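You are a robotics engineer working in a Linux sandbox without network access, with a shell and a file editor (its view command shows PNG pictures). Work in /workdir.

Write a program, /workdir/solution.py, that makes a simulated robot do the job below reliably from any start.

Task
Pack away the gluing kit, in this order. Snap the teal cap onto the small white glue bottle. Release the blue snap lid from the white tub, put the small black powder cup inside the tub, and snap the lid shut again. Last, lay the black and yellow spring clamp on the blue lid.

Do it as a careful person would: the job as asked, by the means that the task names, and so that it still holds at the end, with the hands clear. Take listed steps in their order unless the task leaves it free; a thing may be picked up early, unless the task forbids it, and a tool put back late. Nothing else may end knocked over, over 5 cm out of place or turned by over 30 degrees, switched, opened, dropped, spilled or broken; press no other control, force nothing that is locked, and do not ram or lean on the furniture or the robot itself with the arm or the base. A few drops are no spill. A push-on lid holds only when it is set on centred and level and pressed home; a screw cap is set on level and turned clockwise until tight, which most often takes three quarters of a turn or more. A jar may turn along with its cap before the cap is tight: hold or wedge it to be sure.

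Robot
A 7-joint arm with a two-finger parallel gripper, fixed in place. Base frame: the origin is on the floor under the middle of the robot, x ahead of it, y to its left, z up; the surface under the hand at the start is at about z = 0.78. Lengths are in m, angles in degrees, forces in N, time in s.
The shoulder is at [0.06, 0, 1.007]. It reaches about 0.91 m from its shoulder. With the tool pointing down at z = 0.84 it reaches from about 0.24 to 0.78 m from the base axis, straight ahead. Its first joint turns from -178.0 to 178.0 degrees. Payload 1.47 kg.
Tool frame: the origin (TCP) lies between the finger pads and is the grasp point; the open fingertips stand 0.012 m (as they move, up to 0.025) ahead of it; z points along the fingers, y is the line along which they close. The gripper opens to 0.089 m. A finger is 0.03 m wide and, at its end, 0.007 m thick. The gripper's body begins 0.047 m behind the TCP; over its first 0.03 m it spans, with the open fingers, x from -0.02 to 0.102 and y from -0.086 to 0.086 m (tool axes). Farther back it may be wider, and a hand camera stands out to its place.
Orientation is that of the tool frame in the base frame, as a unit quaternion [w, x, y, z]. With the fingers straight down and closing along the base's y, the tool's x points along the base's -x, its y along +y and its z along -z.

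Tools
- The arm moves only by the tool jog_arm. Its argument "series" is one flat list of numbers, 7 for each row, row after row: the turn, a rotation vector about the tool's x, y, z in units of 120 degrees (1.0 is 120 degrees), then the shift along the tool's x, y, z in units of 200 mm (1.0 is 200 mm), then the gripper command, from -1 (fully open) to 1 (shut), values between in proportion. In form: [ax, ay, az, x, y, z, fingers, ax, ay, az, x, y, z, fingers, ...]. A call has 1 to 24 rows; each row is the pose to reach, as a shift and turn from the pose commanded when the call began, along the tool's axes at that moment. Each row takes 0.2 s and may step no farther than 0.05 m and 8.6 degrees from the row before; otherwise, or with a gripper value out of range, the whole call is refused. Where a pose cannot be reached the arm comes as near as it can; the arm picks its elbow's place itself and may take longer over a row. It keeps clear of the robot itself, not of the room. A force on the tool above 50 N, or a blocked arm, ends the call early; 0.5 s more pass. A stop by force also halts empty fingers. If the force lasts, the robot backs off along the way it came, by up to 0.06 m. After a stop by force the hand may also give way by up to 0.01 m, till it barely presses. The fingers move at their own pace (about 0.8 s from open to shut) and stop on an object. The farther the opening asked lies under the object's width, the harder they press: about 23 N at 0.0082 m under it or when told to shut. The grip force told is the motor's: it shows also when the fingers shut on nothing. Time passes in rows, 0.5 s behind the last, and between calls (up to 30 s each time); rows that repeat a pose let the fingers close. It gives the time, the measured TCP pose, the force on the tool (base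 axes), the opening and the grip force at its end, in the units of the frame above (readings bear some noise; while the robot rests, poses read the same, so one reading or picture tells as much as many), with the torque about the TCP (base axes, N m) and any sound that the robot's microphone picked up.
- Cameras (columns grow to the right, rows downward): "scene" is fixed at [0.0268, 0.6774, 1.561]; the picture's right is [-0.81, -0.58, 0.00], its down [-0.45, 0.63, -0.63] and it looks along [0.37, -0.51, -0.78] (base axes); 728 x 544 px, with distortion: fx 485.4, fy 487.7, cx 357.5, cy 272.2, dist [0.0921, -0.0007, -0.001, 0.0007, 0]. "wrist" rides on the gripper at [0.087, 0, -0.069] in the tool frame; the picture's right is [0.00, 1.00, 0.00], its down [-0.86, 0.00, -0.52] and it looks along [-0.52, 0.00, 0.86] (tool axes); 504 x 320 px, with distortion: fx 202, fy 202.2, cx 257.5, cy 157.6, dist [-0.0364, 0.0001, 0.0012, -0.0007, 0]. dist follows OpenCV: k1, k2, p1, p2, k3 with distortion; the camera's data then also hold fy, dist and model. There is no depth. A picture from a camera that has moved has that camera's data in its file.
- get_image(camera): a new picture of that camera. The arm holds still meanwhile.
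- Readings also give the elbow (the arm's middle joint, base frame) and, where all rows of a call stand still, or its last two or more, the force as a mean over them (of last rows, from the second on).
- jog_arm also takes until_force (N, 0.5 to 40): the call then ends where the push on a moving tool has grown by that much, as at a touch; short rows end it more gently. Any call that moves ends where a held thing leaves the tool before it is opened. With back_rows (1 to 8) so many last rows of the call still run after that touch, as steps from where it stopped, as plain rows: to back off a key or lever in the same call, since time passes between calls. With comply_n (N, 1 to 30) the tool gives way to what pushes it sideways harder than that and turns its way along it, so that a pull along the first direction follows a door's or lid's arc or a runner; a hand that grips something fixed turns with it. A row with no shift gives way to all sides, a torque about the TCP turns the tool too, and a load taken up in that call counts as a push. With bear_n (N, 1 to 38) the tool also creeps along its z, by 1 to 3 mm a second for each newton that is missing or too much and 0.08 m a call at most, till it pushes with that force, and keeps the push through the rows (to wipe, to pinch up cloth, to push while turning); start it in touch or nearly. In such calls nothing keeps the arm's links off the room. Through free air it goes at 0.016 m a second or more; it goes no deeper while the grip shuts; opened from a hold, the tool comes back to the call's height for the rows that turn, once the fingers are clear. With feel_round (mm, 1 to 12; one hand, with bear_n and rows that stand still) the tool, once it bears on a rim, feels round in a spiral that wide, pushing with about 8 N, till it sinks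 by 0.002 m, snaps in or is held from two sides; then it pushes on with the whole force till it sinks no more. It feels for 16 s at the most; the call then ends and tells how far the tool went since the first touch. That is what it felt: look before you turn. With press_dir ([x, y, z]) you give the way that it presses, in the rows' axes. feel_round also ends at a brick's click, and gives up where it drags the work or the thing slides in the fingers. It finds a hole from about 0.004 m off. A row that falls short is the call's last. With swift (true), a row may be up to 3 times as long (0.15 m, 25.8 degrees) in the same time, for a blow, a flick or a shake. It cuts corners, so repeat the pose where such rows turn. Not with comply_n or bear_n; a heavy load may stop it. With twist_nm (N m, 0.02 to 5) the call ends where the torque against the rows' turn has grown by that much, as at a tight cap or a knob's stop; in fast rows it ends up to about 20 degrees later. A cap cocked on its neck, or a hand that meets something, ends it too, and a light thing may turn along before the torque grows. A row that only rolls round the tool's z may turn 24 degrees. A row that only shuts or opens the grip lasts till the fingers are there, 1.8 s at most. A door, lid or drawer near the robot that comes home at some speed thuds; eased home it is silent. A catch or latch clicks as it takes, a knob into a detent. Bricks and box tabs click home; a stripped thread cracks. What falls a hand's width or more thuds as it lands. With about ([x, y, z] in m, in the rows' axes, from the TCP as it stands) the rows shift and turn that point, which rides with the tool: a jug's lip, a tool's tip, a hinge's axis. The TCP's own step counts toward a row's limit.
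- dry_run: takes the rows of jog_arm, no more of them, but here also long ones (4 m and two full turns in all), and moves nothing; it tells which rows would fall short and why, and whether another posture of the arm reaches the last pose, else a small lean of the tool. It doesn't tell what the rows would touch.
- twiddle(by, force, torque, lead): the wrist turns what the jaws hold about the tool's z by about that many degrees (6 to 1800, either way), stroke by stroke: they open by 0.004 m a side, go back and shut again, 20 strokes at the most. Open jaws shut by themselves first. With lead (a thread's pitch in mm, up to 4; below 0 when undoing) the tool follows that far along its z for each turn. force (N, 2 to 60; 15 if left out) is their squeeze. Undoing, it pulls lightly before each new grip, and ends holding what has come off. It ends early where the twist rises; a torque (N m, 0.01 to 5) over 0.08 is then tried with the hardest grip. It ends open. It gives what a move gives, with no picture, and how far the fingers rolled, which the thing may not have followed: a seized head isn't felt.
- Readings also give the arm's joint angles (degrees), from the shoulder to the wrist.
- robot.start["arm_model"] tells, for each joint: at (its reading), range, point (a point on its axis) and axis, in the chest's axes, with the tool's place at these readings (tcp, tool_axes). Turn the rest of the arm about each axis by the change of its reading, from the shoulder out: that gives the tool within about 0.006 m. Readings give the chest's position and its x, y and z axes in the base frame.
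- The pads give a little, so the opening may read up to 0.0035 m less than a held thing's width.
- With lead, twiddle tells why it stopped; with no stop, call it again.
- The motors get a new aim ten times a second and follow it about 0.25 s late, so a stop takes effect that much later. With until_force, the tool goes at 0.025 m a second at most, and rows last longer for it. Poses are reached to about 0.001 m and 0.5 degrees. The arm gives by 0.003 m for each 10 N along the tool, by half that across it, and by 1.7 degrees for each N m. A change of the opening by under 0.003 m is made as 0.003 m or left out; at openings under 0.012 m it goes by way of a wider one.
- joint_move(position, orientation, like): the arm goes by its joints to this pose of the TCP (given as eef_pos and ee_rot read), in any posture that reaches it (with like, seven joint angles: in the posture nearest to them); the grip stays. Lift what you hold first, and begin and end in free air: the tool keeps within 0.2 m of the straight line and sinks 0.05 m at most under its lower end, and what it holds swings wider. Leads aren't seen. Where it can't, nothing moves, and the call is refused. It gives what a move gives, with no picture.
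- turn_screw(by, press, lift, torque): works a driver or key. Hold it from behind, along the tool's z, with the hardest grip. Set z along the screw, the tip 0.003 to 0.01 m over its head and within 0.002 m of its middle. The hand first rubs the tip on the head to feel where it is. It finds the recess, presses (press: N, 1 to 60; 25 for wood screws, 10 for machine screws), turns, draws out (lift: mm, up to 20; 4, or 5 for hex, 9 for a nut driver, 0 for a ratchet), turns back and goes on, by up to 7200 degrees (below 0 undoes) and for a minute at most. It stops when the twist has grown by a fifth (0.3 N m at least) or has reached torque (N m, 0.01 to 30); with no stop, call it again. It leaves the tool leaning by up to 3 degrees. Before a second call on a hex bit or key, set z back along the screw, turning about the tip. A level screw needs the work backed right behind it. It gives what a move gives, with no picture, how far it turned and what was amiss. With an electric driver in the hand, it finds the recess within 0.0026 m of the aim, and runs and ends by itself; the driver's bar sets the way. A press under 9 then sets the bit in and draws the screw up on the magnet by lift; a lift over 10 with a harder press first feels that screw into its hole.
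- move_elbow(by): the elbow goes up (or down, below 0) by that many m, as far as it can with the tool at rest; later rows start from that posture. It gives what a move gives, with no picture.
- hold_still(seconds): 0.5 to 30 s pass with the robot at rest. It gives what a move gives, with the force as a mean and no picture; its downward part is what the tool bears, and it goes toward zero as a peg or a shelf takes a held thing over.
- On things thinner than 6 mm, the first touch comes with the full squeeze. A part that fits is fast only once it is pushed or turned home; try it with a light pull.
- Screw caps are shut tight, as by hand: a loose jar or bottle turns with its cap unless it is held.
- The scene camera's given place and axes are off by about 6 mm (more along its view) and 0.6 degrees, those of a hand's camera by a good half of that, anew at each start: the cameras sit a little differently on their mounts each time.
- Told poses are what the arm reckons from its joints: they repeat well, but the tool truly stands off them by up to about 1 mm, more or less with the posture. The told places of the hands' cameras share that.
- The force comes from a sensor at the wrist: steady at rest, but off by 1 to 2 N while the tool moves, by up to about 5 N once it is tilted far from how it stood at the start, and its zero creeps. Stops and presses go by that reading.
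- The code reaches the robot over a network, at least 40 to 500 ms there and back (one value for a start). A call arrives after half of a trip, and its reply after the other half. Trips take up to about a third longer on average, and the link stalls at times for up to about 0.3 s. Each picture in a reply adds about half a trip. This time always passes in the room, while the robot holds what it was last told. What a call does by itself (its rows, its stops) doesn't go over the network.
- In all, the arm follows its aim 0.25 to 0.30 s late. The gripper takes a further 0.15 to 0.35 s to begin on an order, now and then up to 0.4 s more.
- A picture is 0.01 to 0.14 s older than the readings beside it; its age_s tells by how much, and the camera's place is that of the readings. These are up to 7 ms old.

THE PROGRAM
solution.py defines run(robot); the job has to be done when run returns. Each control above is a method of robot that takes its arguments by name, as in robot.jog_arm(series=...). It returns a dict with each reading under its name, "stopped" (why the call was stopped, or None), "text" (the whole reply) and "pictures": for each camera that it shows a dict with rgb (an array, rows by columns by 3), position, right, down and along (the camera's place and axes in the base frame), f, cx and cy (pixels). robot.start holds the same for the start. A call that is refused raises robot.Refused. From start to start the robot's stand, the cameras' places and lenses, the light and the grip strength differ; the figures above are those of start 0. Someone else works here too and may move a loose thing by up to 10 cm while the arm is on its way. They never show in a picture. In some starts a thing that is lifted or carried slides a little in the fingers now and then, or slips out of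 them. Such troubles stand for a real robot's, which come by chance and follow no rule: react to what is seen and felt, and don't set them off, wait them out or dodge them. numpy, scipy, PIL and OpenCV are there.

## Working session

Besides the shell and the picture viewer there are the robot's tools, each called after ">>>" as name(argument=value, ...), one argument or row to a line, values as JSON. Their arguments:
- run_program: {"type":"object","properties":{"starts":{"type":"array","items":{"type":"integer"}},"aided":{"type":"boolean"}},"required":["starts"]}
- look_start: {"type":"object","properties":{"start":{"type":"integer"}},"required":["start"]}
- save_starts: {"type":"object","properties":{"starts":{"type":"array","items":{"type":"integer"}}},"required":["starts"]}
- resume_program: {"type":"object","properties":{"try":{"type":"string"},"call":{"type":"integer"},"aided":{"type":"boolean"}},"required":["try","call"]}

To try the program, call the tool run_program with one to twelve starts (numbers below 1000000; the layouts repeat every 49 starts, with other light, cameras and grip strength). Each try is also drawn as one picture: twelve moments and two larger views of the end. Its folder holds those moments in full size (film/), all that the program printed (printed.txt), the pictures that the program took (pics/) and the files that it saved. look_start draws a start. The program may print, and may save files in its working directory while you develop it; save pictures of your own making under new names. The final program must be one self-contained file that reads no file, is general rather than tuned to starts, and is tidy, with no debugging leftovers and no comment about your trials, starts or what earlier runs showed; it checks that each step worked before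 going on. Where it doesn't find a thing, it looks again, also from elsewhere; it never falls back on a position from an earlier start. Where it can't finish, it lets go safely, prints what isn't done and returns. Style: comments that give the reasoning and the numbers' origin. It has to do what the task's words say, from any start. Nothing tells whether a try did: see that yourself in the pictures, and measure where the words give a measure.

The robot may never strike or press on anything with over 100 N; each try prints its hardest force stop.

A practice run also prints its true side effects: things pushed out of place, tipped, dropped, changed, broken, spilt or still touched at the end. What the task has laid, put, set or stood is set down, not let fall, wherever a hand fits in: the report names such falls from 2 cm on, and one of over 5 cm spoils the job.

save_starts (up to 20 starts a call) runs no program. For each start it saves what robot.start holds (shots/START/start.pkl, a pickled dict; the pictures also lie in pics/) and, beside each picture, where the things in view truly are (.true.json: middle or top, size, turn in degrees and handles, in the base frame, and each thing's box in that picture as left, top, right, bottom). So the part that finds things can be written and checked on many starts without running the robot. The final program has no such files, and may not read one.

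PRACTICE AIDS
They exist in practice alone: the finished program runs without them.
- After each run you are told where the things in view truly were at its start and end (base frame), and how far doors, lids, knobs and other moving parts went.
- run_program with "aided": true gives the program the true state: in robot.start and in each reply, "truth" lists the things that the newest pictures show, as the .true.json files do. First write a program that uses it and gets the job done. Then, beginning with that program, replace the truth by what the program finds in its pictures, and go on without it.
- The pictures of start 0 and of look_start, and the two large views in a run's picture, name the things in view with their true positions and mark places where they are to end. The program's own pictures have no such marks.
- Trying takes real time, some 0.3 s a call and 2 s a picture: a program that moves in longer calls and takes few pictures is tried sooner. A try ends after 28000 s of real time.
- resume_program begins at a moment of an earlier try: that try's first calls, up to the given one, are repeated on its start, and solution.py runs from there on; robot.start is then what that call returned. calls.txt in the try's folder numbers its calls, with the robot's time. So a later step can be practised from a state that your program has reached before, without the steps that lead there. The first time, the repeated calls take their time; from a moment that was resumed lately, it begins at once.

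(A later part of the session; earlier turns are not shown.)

View /tmp/m130.png

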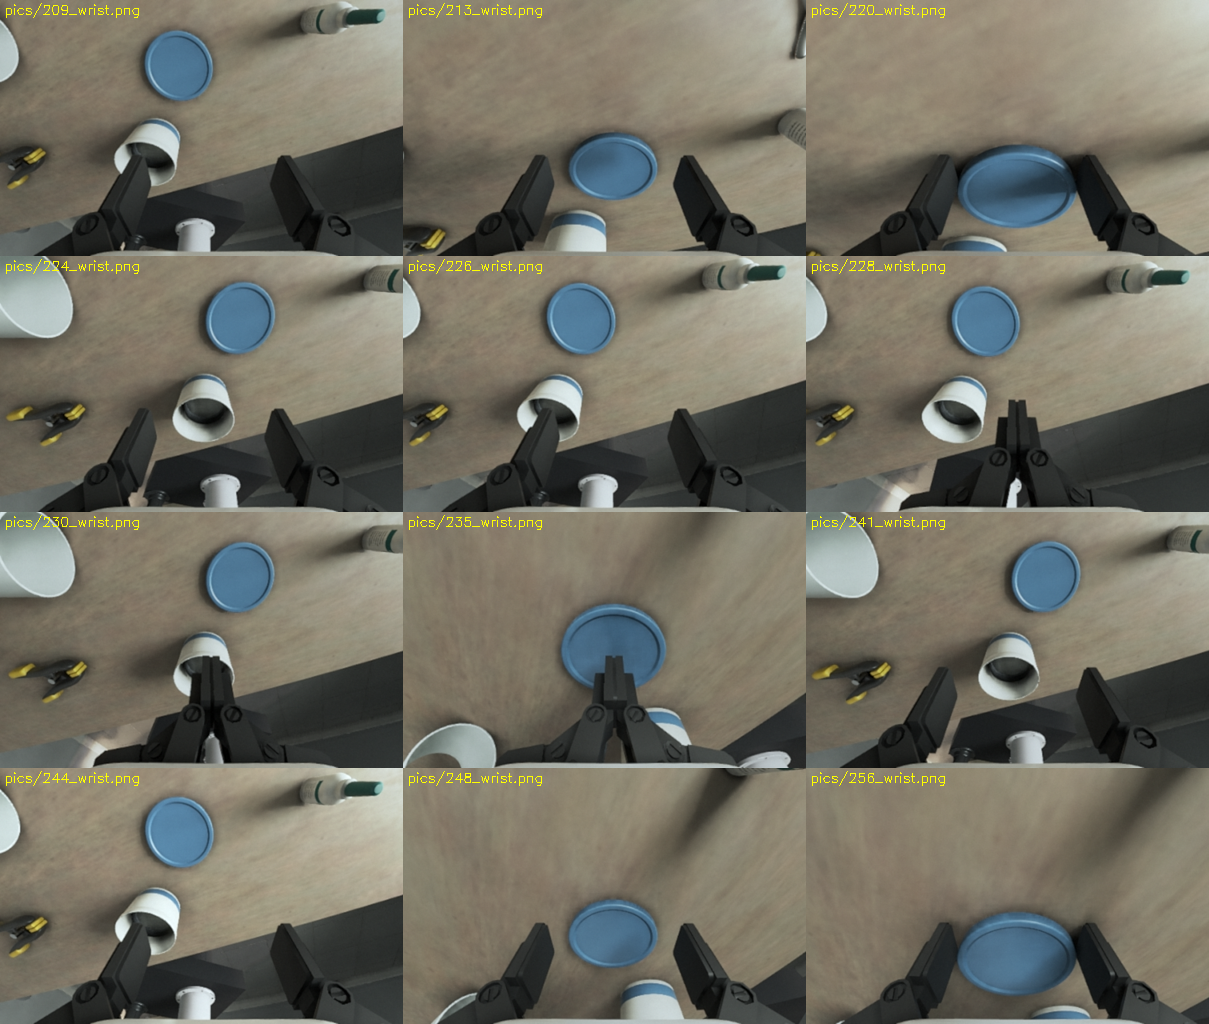

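>>> run_program(
  starts=[140,141,142,143,144,145,246810,357911,481516,611953,742617,918273],
)

```text
start 140: the program ran to its end; ended at 445 s after 261 calls; force stops 0; side effects: none; picture: runs/099_start140/film.png
truly, at the start (base frame, m): instant glue bottle middle [0.679, 0.099, 0.823], turned -45.0 degrees; soda tub middle [0.438, 0.226, 0.815], turned -45.0 degrees; small powder cup middle [0.544, 0.333, 0.796], turned -45.0 degrees; spring clamp middle [0.285, 0.495, 0.792], turned -45.0 degrees; tub lid middle [0.438, 0.226, 0.848], turned -45.0 degrees; glue cap middle [0.608, 0.029, 0.794], turned -45.0 degrees
truly, at the end (base frame, m): instant glue bottle middle [0.68, 0.1, 0.823], turned -45.0 degrees; soda tub middle [0.433, 0.227, 0.815], turned -46.0 degrees; spring clamp middle [0.442, 0.206, 0.865], turned -157.0 degrees; tub lid middle [0.433, 0.227, 0.848], turned -95.0 degrees; glue cap middle [0.68, 0.1, 0.86], turned -45.0 degrees; pipe lamp body middle [0.494, 0.508, 0.836], turned -69.0 degrees; teaspoon middle [0.774, 0.188, 0.787], turned 37.0 degrees
The gluing kit is packed away.

start 141: the program ran to its end; ended at 386 s after 257 calls; force stops 0; side effects: none; picture: runs/099_start141/film.png
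truly, at the start (base frame, m): instant glue bottle middle [0.679, 0.099, 0.823], turned -45.0 degrees; soda tub middle [0.438, 0.226, 0.815], turned -45.0 degrees; small powder cup middle [0.544, 0.333, 0.796], turned -45.0 degrees; spring clamp middle [0.285, 0.495, 0.792], turned -45.0 degrees; tub lid middle [0.438, 0.226, 0.848], turned -45.0 degrees
truly, at the end (base frame, m): instant glue bottle middle [0.679, 0.099, 0.823], turned -45.0 degrees; soda tub middle [0.432, 0.229, 0.815], turned -44.0 degrees; spring clamp middle [0.442, 0.209, 0.865], turned -157.0 degrees; tub lid middle [0.432, 0.229, 0.848], turned -89.0 degrees; glue cap middle [0.679, 0.099, 0.86], turned -45.0 degrees; pipe lamp body middle [0.494, 0.508, 0.836], turned -69.0 degrees; teaspoon middle [0.774, 0.188, 0.787], turned 37.0 degrees
truly, parts that move: kitchen scale tare button slides from 0 (shut) to 2 (open) mm: -0 at the start, -0 to -0 on the way, -0 at the end; test lamp switch turns from -12 (shut) to 12 (open) degrees: -12 at the start, -12 to -12 on the way, -12 at the end
The gluing kit is packed away.

start 142: the program ran to its end; ended at 404 s after 262 calls; force stops 0; side effects: none; picture: runs/099_start142/film.png
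truly, at the start (base frame, m): instant glue bottle middle [0.679, 0.099, 0.823], turned -45.0 degrees; soda tub middle [0.438, 0.226, 0.815], turned -45.0 degrees; small powder cup middle [0.544, 0.333, 0.796], turned -45.0 degrees; spring clamp middle [0.285, 0.495, 0.792], turned -45.0 degrees; tub lid middle [0.438, 0.226, 0.848], turned -45.0 degrees; glue cap middle [0.608, 0.029, 0.794], turned -45.0 degrees
truly, at the end (base frame, m): soda tub middle [0.434, 0.228, 0.815], turned -47.0 degrees; spring clamp middle [0.444, 0.209, 0.865], turned -158.0 degrees; tub lid middle [0.434, 0.228, 0.848], turned -70.0 degrees; pipe lamp body middle [0.494, 0.508, 0.836], turned -69.0 degrees; teaspoon middle [0.774, 0.188, 0.787], turned 37.0 degrees
truly, parts that move: kitchen scale tare button slides from 0 (shut) to 2 (open) mm: -0 at the start, -0 to -0 on the way, -0 at the end; test lamp switch turns from -12 (shut) to 12 (open) degrees: -12 at the start, -12 to -12 on the way, -12 at the end
The gluing kit is packed away.

start 143: the program ran to its end; ended at 417 s after 274 calls; force stops 0; side effects: none; picture: runs/099_start143/film.png
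truly, at the start (base frame, m): instant glue bottle middle [0.679, 0.099, 0.823], turned -45.0 degrees; soda tub middle [0.438, 0.226, 0.815], turned -45.0 degrees; small powder cup middle [0.544, 0.333, 0.796], turned -45.0 degrees; spring clamp middle [0.285, 0.495, 0.792], turned -45.0 degrees; tub lid middle [0.438, 0.226, 0.848], turned -45.0 degrees; glue cap middle [0.608, 0.029, 0.794], turned -45.0 degrees
truly, at the end (base frame, m): instant glue bottle middle [0.68, 0.098, 0.823], turned -45.0 degrees; soda tub middle [0.434, 0.228, 0.815], turned -44.0 degrees; spring clamp middle [0.431, 0.249, 0.865], turned 22.0 degrees; tub lid middle [0.434, 0.228, 0.848], turned -85.0 degrees; pipe lamp body middle [0.494, 0.508, 0.836], turned -69.0 degrees; glue cap middle [0.68, 0.098, 0.86], turned -44.0 degrees
truly, parts that move: kitchen scale tare button slides from 0 (shut) to 2 (open) mm: -0 at the start, -0 to -0 on the way, -0 at the end
The gluing kit is packed away.

start 144: the program ran to its end; ended at 424 s after 263 calls; force stops 0; side effects: none; picture: runs/099_start144/film.png
truly, at the start (base frame, m): instant glue bottle middle [0.679, 0.099, 0.823], turned -45.0 degrees; soda tub middle [0.438, 0.226, 0.815], turned -45.0 degrees; small powder cup middle [0.544, 0.333, 0.796], turned -45.0 degrees; spring clamp middle [0.285, 0.495, 0.792], turned -45.0 degrees; tub lid middle [0.438, 0.226, 0.848], turned -45.0 degrees; glue cap middle [0.608, 0.029, 0.794], turned -45.0 degrees
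truly, at the end (base frame, m): instant glue bottle middle [0.679, 0.098, 0.823], turned -45.0 degrees; soda tub middle [0.434, 0.226, 0.815], turned -45.0 degrees; spring clamp middle [0.443, 0.207, 0.865], turned -158.0 degrees; tub lid middle [0.434, 0.226, 0.848], turned 0.0 degrees; glue cap middle [0.679, 0.098, 0.86], turned -44.0 degrees; pipe lamp body middle [0.494, 0.508, 0.836], turned -69.0 degrees; teaspoon middle [0.774, 0.188, 0.787], turned 37.0 degrees
The gluing kit is packed away.

start 145: the program ran to its end; ended at 364 s after 256 calls; force stops 0; side effects: none; picture: runs/099_start145/film.png
truly, at the start (base frame, m): instant glue bottle middle [0.679, 0.099, 0.823], turned -45.0 degrees; soda tub middle [0.438, 0.226, 0.815], turned -45.0 degrees; small powder cup middle [0.544, 0.333, 0.796], turned -45.0 degrees; spring clamp middle [0.285, 0.495, 0.792], turned -45.0 degrees; tub lid middle [0.438, 0.226, 0.848], turned -45.0 degrees; pipe lamp body middle [0.494, 0.508, 0.836], turned -69.0 degrees
truly, at the end (base frame, m): instant glue bottle middle [0.679, 0.099, 0.823], turned -45.0 degrees; soda tub middle [0.433, 0.225, 0.815], turned -45.0 degrees; spring clamp middle [0.445, 0.206, 0.865], turned -158.0 degrees; tub lid middle [0.433, 0.225, 0.848], turned -89.0 degrees; glue cap middle [0.679, 0.099, 0.86], turned -45.0 degrees; pipe lamp body middle [0.494, 0.508, 0.836], turned -69.0 degrees; teaspoon middle [0.774, 0.188, 0.787], turned 37.0 degrees
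truly, parts that move: test lamp switch turns from -12 (shut) to 12 (open) degrees: -12 at the start, -12 to -12 on the way, -12 at the end
The gluing kit is packed away.

start 246810: the program ran to its end; ended at 400 s after 264 calls; force stops 0; side effects: none; picture: runs/099_start246810/film.png
truly, at the start (base frame, m): instant glue bottle middle [0.679, 0.099, 0.823], turned -45.0 degrees; soda tub middle [0.438, 0.226, 0.815], turned -45.0 degrees; small powder cup middle [0.544, 0.333, 0.796], turned -45.0 degrees; spring clamp middle [0.285, 0.495, 0.792], turned -45.0 degrees; tub lid middle [0.438, 0.226, 0.848], turned -45.0 degrees; glue cap middle [0.608, 0.029, 0.794], turned -45.0 degrees
truly, at the end (base frame, m): instant glue bottle middle [0.678, 0.098, 0.823], turned -45.0 degrees; soda tub middle [0.441, 0.222, 0.815], turned -44.0 degrees; spring clamp middle [0.432, 0.241, 0.865], turned 24.0 degrees; tub lid middle [0.441, 0.222, 0.848], turned 47.0 degrees; pipe lamp body middle [0.494, 0.508, 0.836], turned -69.0 degrees; glue cap middle [0.678, 0.098, 0.86], turned -44.0 degrees
truly, parts that move: test lamp switch turns from -12 (shut) to 12 (open) degrees: -12 at the start, -12 to -12 on the way, -12 at the end
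The gluing kit is packed away.

start 357911: the program ran to its end; ended at 390 s after 256 calls; force stops 0; side effects: none; picture: runs/099_start357911/film.png
truly, at the start (base frame, m): instant glue bottle middle [0.714, 0.135, 0.823], turned -45.0 degrees; soda tub middle [0.474, 0.262, 0.815], turned -45.0 degrees; small powder cup middle [0.58, 0.368, 0.796], turned -45.0 degrees; spring clamp middle [0.32, 0.531, 0.792], turned -45.0 degrees; tub lid middle [0.474, 0.262, 0.848], turned -45.0 degrees
truly, at the end (base frame, m): instant glue bottle middle [0.715, 0.135, 0.823], turned -45.0 degrees; soda tub middle [0.469, 0.263, 0.815], turned -45.0 degrees; spring clamp middle [0.478, 0.245, 0.865], turned -157.0 degrees; tub lid middle [0.469, 0.263, 0.848], turned -44.0 degrees; glue cap middle [0.715, 0.135, 0.86], turned -22.0 degrees; pipe lamp body middle [0.529, 0.543, 0.836], turned -69.0 degrees; teaspoon middle [0.81, 0.223, 0.787], turned 37.0 degrees
The gluing kit is packed away.

start 481516: the program ran to its end; ended at 388 s after 258 calls; force stops 0; side effects: none; picture: runs/099_start481516/film.png
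truly, at the start (base frame, m): instant glue bottle middle [0.679, 0.099, 0.823], turned -45.0 degrees; soda tub middle [0.438, 0.226, 0.815], turned -45.0 degrees; small powder cup middle [0.544, 0.332, 0.796], turned -45.0 degrees; spring clamp middle [0.285, 0.495, 0.792], turned -45.0 degrees; tub lid middle [0.438, 0.226, 0.848], turned -45.0 degrees; marked pipe middle [0.276, 0.672, 0.848], turned -45.0 degrees; pipe lamp body middle [0.494, 0.508, 0.836], turned -69.0 degrees; pipe cradle middle [0.276, 0.672, 0.798], turned -45.0 degrees
truly, at the end (base frame, m): instant glue bottle middle [0.68, 0.098, 0.823], turned -45.0 degrees; soda tub middle [0.434, 0.227, 0.815], turned -45.0 degrees; spring clamp middle [0.444, 0.207, 0.865], turned -158.0 degrees; tub lid middle [0.434, 0.227, 0.848], turned 0.0 degrees; glue cap middle [0.68, 0.098, 0.86], turned -46.0 degrees; pipe lamp body middle [0.494, 0.508, 0.836], turned -69.0 degrees; teaspoon middle [0.774, 0.187, 0.787], turned 37.0 degrees
truly, parts that move: test lamp switch turns from -12 (shut) to 12 (open) degrees: -12 at the start, -12 to -12 on the way, -12 at the end
The gluing kit is packed away.

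start 611953: the program ran to its end; ended at 488 s after 278 calls; force stops 0; side effects: none; picture: runs/099_start611953/film.png
truly, at the start (base frame, m): instant glue bottle middle [0.679, 0.099, 0.823], turned -45.0 degrees; soda tub middle [0.438, 0.226, 0.815], turned -45.0 degrees; small powder cup middle [0.544, 0.333, 0.796], turned -45.0 degrees; spring clamp middle [0.285, 0.495, 0.792], turned -45.0 degrees; tub lid middle [0.438, 0.226, 0.848], turned -45.0 degrees; pipe lamp body middle [0.494, 0.508, 0.836], turned -69.0 degrees
truly, at the end (base frame, m): instant glue bottle middle [0.679, 0.099, 0.823], turned -45.0 degrees; soda tub middle [0.431, 0.226, 0.815], turned -44.0 degrees; spring clamp middle [0.442, 0.208, 0.865], turned -146.0 degrees; tub lid middle [0.431, 0.226, 0.848], turned -54.0 degrees; pipe lamp body middle [0.494, 0.508, 0.836], turned -69.0 degrees; glue cap middle [0.679, 0.099, 0.86], turned -45.0 degrees
Setback: the lid doesn't sit deep enough in the jaws
The gluing kit is packed away.

start 742617: the program ran to its end; ended at 654 s after 449 calls; force stops 0; side effects: none; picture: runs/099_start742617/film.png
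truly, at the start (base frame, m): instant glue bottle middle [0.643, 0.064, 0.823], turned -45.0 degrees; soda tub middle [0.403, 0.191, 0.815], turned -45.0 degrees; small powder cup middle [0.509, 0.297, 0.796], turned -45.0 degrees; spring clamp middle [0.25, 0.46, 0.792], turned -45.0 degrees; tub lid middle [0.403, 0.191, 0.848], turned -45.0 degrees; glue cap middle [0.573, -0.007, 0.794], turned -45.0 degrees
truly, at the end (base frame, m): instant glue bottle middle [0.643, 0.064, 0.823], turned -45.0 degrees; soda tub middle [0.403, 0.191, 0.815], turned -45.0 degrees; small powder cup middle [0.509, 0.297, 0.796], turned -45.0 degrees; spring clamp middle [0.25, 0.46, 0.792], turned -45.0 degrees; tub lid middle [0.403, 0.191, 0.848], turned -45.0 degrees; glue cap middle [0.633, 0.207, 0.786], turned 42.0 degrees; teaspoon middle [0.739, 0.152, 0.787], turned 37.0 degrees; eraser middle [0.848, 0.269, 0.786], turned 25.0 degrees; pipe lamp body middle [0.458, 0.473, 0.836], turned -69.0 degrees; jar lid middle [0.926, 0.418, 0.892], turned -45.0 degrees; glass jar middle [0.926, 0.418, 0.837], turned -45.0 degrees; glass jar middle [0.859, 0.506, 0.837], turned -45.0 degrees; paper sheet middle [0.923, 0.004, 0.78], its own corners [[0.743, 0.031, 0.78], [0.957, -0.175, 0.78], [1.103, -0.024, 0.78], [0.889, 0.183, 0.78]], 100% lying open
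truly, parts that move: kitchen scale tare button slides from 0 (shut) to 2 (open) mm: -0 at the start, -0 to -0 on the way, -0 at the end
Setback: the arm can't reach the place
Setback: the glue bottle is out of reach
Setback: the arm can't reach the place
Setback: the glue bottle is out of reach
Setback: the held thing slipped out of the fingers
Setback: the held thing slipped out of the fingers
Setback: the glue bottle is out of reach
Setback: the held thing slipped out of the fingers
Setback: the held thing slipped out of the fingers
Setback: the arm can't reach the place
Setback: the arm can't reach the place
Setback: the arm can't reach the place
Not done: snap the cap onto the bottle; release the lid and take it off; put the powder cup into the tub; snap the lid shut; lay the clamp on the lid

start 918273: the program ran to its end; ended at 395 s after 252 calls; force stops 0; side effects: none; picture: runs/099_start918273/film.png
truly, at the start (base frame, m): instant glue bottle middle [0.643, 0.135, 0.823], turned -45.0 degrees; soda tub middle [0.403, 0.262, 0.815], turned -45.0 degrees; small powder cup middle [0.509, 0.368, 0.796], turned -45.0 degrees; spring clamp middle [0.25, 0.531, 0.792], turned -45.0 degrees; tub lid middle [0.403, 0.262, 0.848], turned -45.0 degrees; glue cap middle [0.573, 0.064, 0.794], turned -45.0 degrees
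truly, at the end (base frame, m): instant glue bottle middle [0.644, 0.134, 0.823], turned -45.0 degrees; soda tub middle [0.399, 0.257, 0.815], turned -42.0 degrees; spring clamp middle [0.416, 0.242, 0.865], turned -135.0 degrees; tub lid middle [0.399, 0.257, 0.848], turned -107.0 degrees; pipe lamp body middle [0.458, 0.543, 0.836], turned -69.0 degrees; glue cap middle [0.644, 0.134, 0.86], turned -22.0 degrees
truly, parts that move: kitchen scale tare button slides from 0 (shut) to 2 (open) mm: -0 at the start, -0 to -0 on the way, -0 at the end
The gluing kit is packed away.
```

```bash
cd /workdir && sed -n 1,430p solution.py
```

```text
"""Pack away the gluing kit: cap the bottle, shut the powder cup in the tub, lay the clamp on the lid.

Things are found by fitting the outlines of their shapes to the edges in the hand camera's
pictures, and each is looked at again from close by just before the hand goes for it. Every
way down is guarded by the force sensor. A step counts as done when picture, touch or sound
says so; otherwise the hand lets go safely and the step begins anew with a fresh look.

Lengths are in m and angles in degrees, shapes in mm. A thing's pose is six numbers: the middle
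of its underside in the base frame, and a rotation vector in radians.
"""
from collections import namedtuple
from contextlib import suppress
from itertools import permutations, product

import cv2
import numpy as np
from scipy.optimize import least_squares
from scipy.spatial import cKDTree
from scipy.spatial.transform import Rotation

UP = np.array([0.0, 0.0, 1.0])
STILL = np.zeros(3)
DOWNWARD = np.diag([-1.0, 1.0, -1.0])       # the tool's axes with the fingers straight down

# From the robot's description.
WIDE = 0.089                        # the gripper's full opening
SHOULDER = np.array([0.06, 0.0])
ROUGH_TABLE = 0.78                  # good enough for the first look; a touch then gives the height


class Setback(Exception):
    """A step didn't go as it should, and may be tried again."""


class Slip(Setback):
    """The held thing has left the fingers."""


class Short(Setback):
    """A place is out of the arm's reach, at least in its present posture."""


# ---------------------------------------------------------------------------------- geometry

def heading(yaw):
    return np.array([np.cos(np.radians(yaw)), np.sin(np.radians(yaw)), 0.0])


def bearing(way):
    return np.degrees(np.arctan2(way[1], way[0]))


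def azimuth(p):
    return bearing(p[:2] - SHOULDER)


def at(p, z):
    return np.array([p[0], p[1], z])


def apart(p, q):
    """The distance between two places, seen from above."""
    return np.linalg.norm(p[:2] - q[:2])


def attitude(yaw, pitch=0.0, roll=0.0):
    """The tool's axes. At pitch 0 the fingers point down and close across the heading, along
    which the camera looks from behind them. A pitch below 0 swings the camera up."""
    return Rotation.from_euler("yxz", [-pitch, roll, yaw], degrees=True).as_matrix() @ DOWNWARD


def upright(p, yaw=0.0):
    return np.array([*p[:3], 0.0, 0.0, np.radians(yaw)])


def posed(points, pose):
    return Rotation.from_rotvec(pose[3:6]).apply(points) + pose[:3]


def axes_of(pose):
    return Rotation.from_rotvec(pose[3:6]).as_matrix()


def tilt_of(pose):
    return np.degrees(np.arccos(min(1, axes_of(pose)[2, 2])))


def uphill(pose):
    """The bearing in which a tilted thing's underside rises."""
    return bearing(-axes_of(pose)[:, 2])


def reframed(pose, axes, origin):
    """A pose given in the frame with these axes and this origin, as seen from outside it."""
    return np.array([*(axes @ pose[:3] + origin), *Rotation.from_matrix(axes @ axes_of(pose)).as_rotvec()])


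# ----------------------------------------------------------------------------------- the arm

def drawn_in(p):
    """A place, brought toward the shoulder as far as the downward hand needs to reach it. The
    arm's two long links make 0.649 m and are level with the TCP at z = 0.76; the wrist adds
    0.076 m, of which 0.011 m is kept in hand."""
    reach = np.sqrt(0.649 ** 2 - (p[2] - 0.76) ** 2) + 0.065
    return p - heading(azimuth(p)) * max(0, apart(p, SHOULDER) - reach)


def tip_length(width):
    """How far the fingertips stand ahead of the TCP: they swing forward as they close."""
    return np.interp(width, [0, 0.04, 0.06, 0.08, WIDE], [0.024, 0.023, 0.0205, 0.0145, 0.012])


def hand_blocks(width):
    """Convex blocks (tool frame) that cover what the camera sees of fingers, links and palm."""
    half, tip = width / 2, tip_length(width)
    finger = [(half, tip), (half + 0.008, tip), (half + 0.018, tip - 0.04), (half, tip - 0.05)]
    links = [(half + 0.005, tip - 0.036), (half + 0.02, tip - 0.036), (0.08, -0.055), (half * 0.3, -0.055)]
    palm = [(x, y, z) for x in (0, 0.032) for y in (-0.05, 0.05) for z in (-0.047, -0.07)]
    return [np.array(palm)] + [np.array([(x, side * y, z) for y, z in block for x in (-0.016, 0.016)])
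                               for block in (finger, links) for side in (-1, 1)]


def hand_balls(width):
    """Balls (tool x, y, z and radius) that cover fingers, links, camera, palm and wrist."""
    half = width / 2
    jaws = [(0, side * (half + out), z, radius) for side in (-1, 1)
            for out, z, radius in ((0.004, 0.004, 0.016), (0.012, -0.02, 0.02), (0.022, -0.055, 0.024))]
    return np.array(jaws + [(0.087, 0, -0.072, 0.028), (0, 0, -0.1, 0.055), (0, 0, -0.16, 0.05),
                            (0, 0, -0.22, 0.06), (0, 0, -0.28, 0.075)])


class Arm:
    """Moves in the base frame on top of the robot's tool-relative rows."""

    def __init__(self, robot):
        self.robot = robot
        self.opening = WIDE
        self.sound = None               # the last "pop" or "snap" that was heard
        self.read(robot.start)

    def read(self, reply):
        self.p = np.array(reply["eef_pos"])
        self.axes = Rotation.from_quat(np.roll(reply["ee_rot"], -1)).as_matrix()
        self.width, self.squeeze = reply["grip_width"], reply["grasp_force"]
        self.force = np.array(reply["wrist_force"])
        back, self.roll, yaw = Rotation.from_matrix(self.axes @ DOWNWARD).as_euler("yxz", degrees=True)
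        self.yaw, self.pitch = self.unwound(yaw, self.p), -back
        for line in reply["text"].splitlines():
            if line.startswith("heard"):
                self.sound = max(("pop", "snap"), key=line.rfind) if "pop" in line or "snap" in line else self.sound

    @staticmethod
    def unwound(yaw, p):
        """The last joint has its stop where the hand faces away from the shoulder, so yaws
        are counted from there and never turn across it."""
        return azimuth(p) + (yaw - azimuth(p)) % 360

    def in_hand(self, pose):
        return reframed(pose, self.axes.T, -self.axes.T @ self.p)

    def pinching(self):
        """The motor's force shows also when the fingers have shut on nothing."""
        return self.squeeze > 8 and self.width > 0.005

    def series(self, rows):
        fingers = np.clip(1 - 2 * self.opening / WIDE, -1, 1)
        return [float(x) for turn, shift in rows
                for x in (*self.axes.T @ turn / 120, *self.axes.T @ shift / 0.2, fingers)]

    def jog(self, rows, **options):
        """Run rows of (turn, shift) in base axes. Tells whether a touch ended them as asked."""
        reply = self.robot.jog_arm(series=self.series(rows), **options)
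        self.read(reply)
        if reply["stopped"] and "left the tool" in reply["stopped"]:
            raise Slip("the held thing slipped out of the fingers")
        if reply["stopped"] and "until_force" not in options:
            raise Setback("the arm was stopped: " + reply["stopped"])
        return bool(reply["stopped"])

    def course(self, p, yaw, pitch, step):
        """Stances (x, y, z, yaw, pitch, roll) along a straight line, each within a row's limits.
        Any roll, as a move that fell short may leave, is undone on the way."""
        start = np.array([*self.p, self.yaw, self.pitch, self.roll])
        way = np.array([*p, self.unwound(yaw, p), pitch, 0]) - start
        count = int(np.ceil(max(1, np.linalg.norm(way[:3]) / step, (np.hypot(*way[3:5]) + abs(way[5])) / 7.5)))
        return start + way * np.arange(1, count + 1)[:, None] / count

    def row_to(self, stance):
        turn = Rotation.from_matrix(attitude(*stance[3:]) @ self.axes.T).as_rotvec(degrees=True)
        return turn, stance[:3] - self.p

    def reaches(self, p, yaw, pitch):
        stances = self.course(p, yaw, pitch, 0.04)
        rows = [self.row_to(stance) for stance in stances[::-3][::-1]]
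        return "fall short" not in self.robot.dry_run(series=self.series(rows))["text"]

    def move(self, p, yaw=None, pitch=None, step=0.04, within=0.003, **options):
        """Go straight to a pose, correcting up to twice for what the joints' play leaves over.
        Tells whether a touch ended the move."""
        yaw, pitch = self.yaw if yaw is None else yaw, self.pitch if pitch is None else pitch
        arrivals = 0
        while arrivals < 3:
            stances = self.course(p, yaw, pitch, step)
            rows = [self.row_to(stance) for stance in stances[:22]]
            if self.jog(rows + rows[-1:], **options):       # the repeated row lets the arm settle
                return True
            turn, shift = self.row_to(stances[:22][-1])
            if np.linalg.norm(shift) > 0.03 or np.linalg.norm(turn) > 8:
                raise Short("the arm can't reach the place")
            if len(stances) <= 22:
                arrivals += 1
                if np.linalg.norm(shift) < within:
                    break
        return False

    def rise(self, z, **options):
        if z > self.p[2] + 0.004:
            self.move(drawn_in(at(self.p, z)), **options)

    def swing(self, p, yaw):
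        """Go by the joints into the plain elbow-up posture, from wherever the wrist is wound.
        Where the joints find no way, go straight in the present posture."""
        posture = [azimuth(p), 0, 0, 100, 0, 85, 180 - (yaw - azimuth(p)) % 360]
        quaternion = np.roll(Rotation.from_matrix(attitude(yaw)).as_quat(), 1)
        try:
            self.read(self.robot.joint_move(position=[float(x) for x in p], like=[float(x) for x in posture],
                                            orientation=[float(x) for x in quaternion]))
        except self.robot.Refused:
            self.move(p, yaw, 0)

    def feel(self, p, yaw=None, pitch=None, force=2.5, step=0.004):
        """Creep toward a pose and tell whether something was met on the way. The sensor errs
        by up to 2 N in motion, so a stop counts only once a firmer try gets no farther. What
        gives way softly shows in the force that is left at rest."""
        way, unloaded, stopped_at = p - self.p, self.force, None
        while self.move(p, yaw, pitch, step, within=0.001, until_force=force):
            if stopped_at is not None and np.linalg.norm(self.p - stopped_at) < 0.003:
                return True
            stopped_at, force = self.p, force + 0.5
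        return (unloaded - self.force) @ way > 1.5 * np.linalg.norm(way)

    def slide(self, p, yaw=None, pitch=None, **care):
        """Go to a pose along a way that ought to be free."""
        if self.feel(p, yaw, pitch, **care) and np.linalg.norm(self.p - p) > 0.004:
            raise Setback("the hand met something on its way")

    def grip(self, opening):
        """Set the fingers; the still rows after it show whether the grip lasts."""
        self.opening = opening
        for count in (1, 3):
            self.read(self.robot.jog_arm(series=self.series([(STILL, STILL)] * count)))

    def press(self):
        """Push down harder step by step until something snaps. Push fits take 5 to 35 N. The
        arm bends sideways under load, which would tip the work, so each step steers back, and
        that steering is undone as the push eases."""
        start, steered = self.p, np.zeros(3)
        for force in range(6, 39, 4):
            if self.sound == "snap":
                break
            back = at(start - self.p, 0)
            steered += back
            self.jog([(STILL, back)] * 5, bear_n=force)
        self.jog([(STILL, -steered * min(1, row / 5)) for row in range(1, 10)], bear_n=1)

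    def bear_down(self, rows, force, **options):
        self.jog(rows, bear_n=force, press_dir=[float(x) for x in self.axes.T @ -UP], **options)

    def lever(self, degrees, force):
        """Raise the back of the hand about the upper corner of the fingertips, in half degrees,
        while bearing straight down so that the work stays on the table."""
        turns = np.linspace(0, degrees, max(5, 2 * degrees + 1))[1:]
        self.bear_down([(-self.axes[:, 1] * turn, STILL) for turn in turns], force, about=[0.012, 0, 0.011])


# -------------------------------------------------------------------------------- the things

def turned(*profiles):
    """The convex parts of a round thing as point clouds, from profiles of (radius, height)."""
    angles = np.linspace(0, 2 * np.pi, 48, endpoint=False)
    return [np.array([(r * np.cos(a), r * np.sin(a), z) for r, z in profile for a in angles]) / 1000
            for profile in profiles]


def slabs(*plans, low=4, high=22):
    """Convex parts with upright sides, from their plans (x, y), each with its mirror image."""
    return [np.array([(x, side * y, z) for x, y in plan for z in (low, high)]) / 1000
            for plan in plans for side in ((1, -1) if min(y for _, y in plan) > 0 else (1,))]


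# How a change of colour from outside a thing to inside it tells of its edge.
def bluer(change):
    return change[..., 2] - change[..., 0]


def yellower(change):
    return change[..., 1] - change[..., 2]


def darker(change):
    return -change[..., 0]


def unlike(change):
    return np.linalg.norm(change, axis=-1)


class Thing:
    """parts: the shapes whose outline is fitted, measured in close pictures; rest: what else
    takes up room. levels: the heights above the table where it may rest. colour: what the parts
    must show, if anything. least: the score that a fit needs. A sharp outline gives 0.6 to 0.9,
    white or yellow on light wood 0.4 to 0.6, and chance under 0.4, or under 0.2 with a colour."""

    def __init__(self, name, parts, contrast, colour=None, levels=(0,), least=0.45, rest=(), slack=(0, 0, 0, 0)):
        self.name, self.parts, self.contrast, self.colour = name, parts, contrast, colour
        self.levels, self.least = levels, least
        self.body = parts + list(rest)
        self.slack = (0.01, 0.01, *slack)       # how far a fit may move each number of a guessed pose
        # Corners, the middles of the edges and inner points stand for it where room is reckoned.
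        points = np.vstack([(part + other) / 2 for part in self.body
                            for other in (part, np.roll(part, 2, 0), part.mean(0))])
        self.cloud = np.unique((points / 0.006).round(), axis=0) * 0.006


# Heights above the table, as felt with the fingertips.
CAP_SEAT, CAP_TOP = 0.067, 0.0954       # the cap's mouth and top, while it sits loose on the bottle
LID_SEAT, LID_TOP = 0.063, 0.073        # the underside and top of the shut lid
LID_LOOSE = 0.0012                      # what it stands higher until it is pressed home
TUB_FLOOR = 0.009                       # the top of the powder in the tub
LID_RADIUS = 0.045

CAP = Thing("teal cap", turned([(5.7, 0), (4.6, 26), (3.1, 27.5)]), darker, "teal", (0, CAP_SEAT))
BOTTLE = Thing("glue bottle", turned([(13.2, 0), (14.2, 1.5), (14.2, 44), (12.6, 50), (8, 55)],
                                     [(8, 54), (8, 63.7), (4, 65.7)], [(3.8, 65.7), (1.1, 84.8)]), unlike, least=0.38)
LID = Thing("blue lid", turned([(44.9, 1), (44.9, 8.3), (43.4, 10)]), bluer, "blue", (LID_SEAT, 0),
            slack=(0.004, 0.05, 0.05, 0))
TUB = Thing("white tub", turned([(37.9, 0), (42.3, 68.5)]), unlike, least=0.42)
CUP = Thing("powder cup", turned([(29.8, 0), (32, 32)]), darker)
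# The clamp's x points from its handles to its jaws. Its parts are the yellow sleeves and pads.
CLAMP = Thing("spring clamp", slabs([(-72, 34), (-72, 44), (-30, 42), (-30, 31)],
                                    [(58, -7.5), (58, 7.5), (76, 7.5), (76, -7.5)]),
              yellower, "yellow", (0, LID_TOP), least=0.3, slack=(0, 0, 0, 0.1),
              rest=slabs([(-72, 31), (-72, 45), (5, 28), (5, 11)],
                         [(-8, -28), (-8, 28), (45, 27), (66, 13), (66, -13), (45, -27)]))


# ------------------------------------------------------------------------------------ seeing

def ramp(value, none, full):
    return np.clip((value - none) / (full - none), 0, 1)


def sample(image, pixels):
    """An image's values between its pixels; 0 outside it."""
    flat = pixels.reshape(-1, pixels.shape[-2], 2).astype(np.float32)
    return cv2.remap(image, flat, None, cv2.INTER_LINEAR).reshape(pixels.shape[:-1] + image.shape[2:])


class View:
    """An undistorted picture with its camera. mount is the camera's shift and turn from where it
    is said to be; all views of one camera share it, and so gain by a later calibration."""

    def __init__(self, picture, mount):
        self.mount = mount
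        self.origin = np.array(picture["position"])
        self.axes = np.array([picture[name] for name in ("right", "down", "along")])
        self.focus = np.array([picture["f"], picture["fy"]])
        self.middle = np.array([picture["cx"], picture["cy"]])
        lens = np.array([[picture["f"], 0, picture["cx"]], [0, picture["fy"], picture["cy"]], [0, 0, 1]])
        rgb = cv2.undistort(picture["rgb"].astype(np.float32), lens, np.array(picture["dist"]))
        self.rgb = cv2.GaussianBlur(rgb, (0, 0), 0.6)
        self.open = np.zeros(rgb.shape[:2], np.float32)     # 1 where the picture can be used
        self.open[3:-3, 3:-3] = 1
        # The edges' direction as a doubled angle, so that dark-to-light and light-to-dark agree.
        # Its length nears 1 above 5 grey levels a pixel, which wood grain and noise stay under.
        across, down = (cv2.Sobel(self.rgb, cv2.CV_32F, *order) / 8 for order in ((1, 0), (0, 1)))
        energy = (across ** 2 + down ** 2).sum(2, keepdims=True) + 5.0 ** 2
        self.edge = np.dstack([(across ** 2 - down ** 2).sum(2), 2 * (across * down).sum(2)]) / energy
        # Colours as log ratios, which brightness doesn't change; a cast shifts them by some 0.08.
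        red, green, blue = np.log(self.rgb + 10).transpose(2, 0, 1)
        self.colour = dict(
            blue=ramp(blue - red, 0.05, 0.25) * ramp(blue - green, 0, 0.06),
            teal=ramp(green - red, 0, 0.2) * ramp(blue - green, 0.14, 0.06) * ramp(blue - green, -0.4, -0.3),
            yellow=ramp(green - blue, 0.35, 0.55) * ramp(red - green, 0.3, 0.2))

    def camera(self):
        """The camera's true axes (as rows) and place."""
        axes = Rotation.from_rotvec(self.mount[3:]).as_matrix() @ self.axes
        return axes, self.origin + self.mount[:3] @ axes

    def project(self, points):
        axes, origin = self.camera()
        local = (points - origin) @ axes.T
        return self.middle + self.focus * local[..., :2] / np.maximum(local[..., 2:], 0.005)

    def on_level(self, pixels, z):
        axes, origin = self.camera()
        rays = (pixels - self.middle) / self.focus @ axes[:2] + axes[2]
        return origin + rays * ((z - origin[2]) / np.minimum(rays[:, 2], -0.05))[:, None]

    def hide(self, points, margin):
        hull = cv2.convexHull(np.clip(self.project(points), -5000, 5000).round().astype(np.int32))
        cv2.fillConvexPoly(self.open, hull, 0)
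        cv2.polylines(self.open, [hull], True, 0, 2 * margin)

    def spots(self, colour, count):
        """The middles of the largest patches of a colour."""
        _, _, stats, middles = cv2.connectedComponentsWithStats(np.uint8(self.colour[colour] * self.open > 0.5))
        areas = stats[1:, cv2.CC_STAT_AREA]
        return middles[1:][[i for i in np.argsort(-areas)[:count] if areas[i] > 12]]

    def outline(self, parts, pose, count):
        """Evenly spread points on a thing's outline and halfway in from them (both in its own
        frame), and the outline's outward normals in the picture."""
        rims = []
        for part in parts:
            pixels = self.project(posed(part, pose))
            corners = cv2.convexHull(pixels.astype(np.float32), returnPoints=False)[:, 0]
            sides = np.roll(pixels[corners], -1, 0) - pixels[corners]
            lengths = np.linalg.norm(sides, axis=1) + 1e-9
            normals = sides[:, ::-1] * [1, -1] / lengths[:, None]
            rims.append((part[corners], lengths, normals, (pixels[corners] * normals).sum(1)))
        spacing = sum(rim[1].sum() for rim in rims) / count
        found = []
        for part, rim in zip(parts, rims):
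            corners, lengths, normals, _ = rim
            ends = np.cumsum(lengths)
            way = np.arange(0, ends[-1], spacing)
            side = np.searchsorted(ends, way)
            share = ((ends[side] - way) / lengths[side])[:, None]
```

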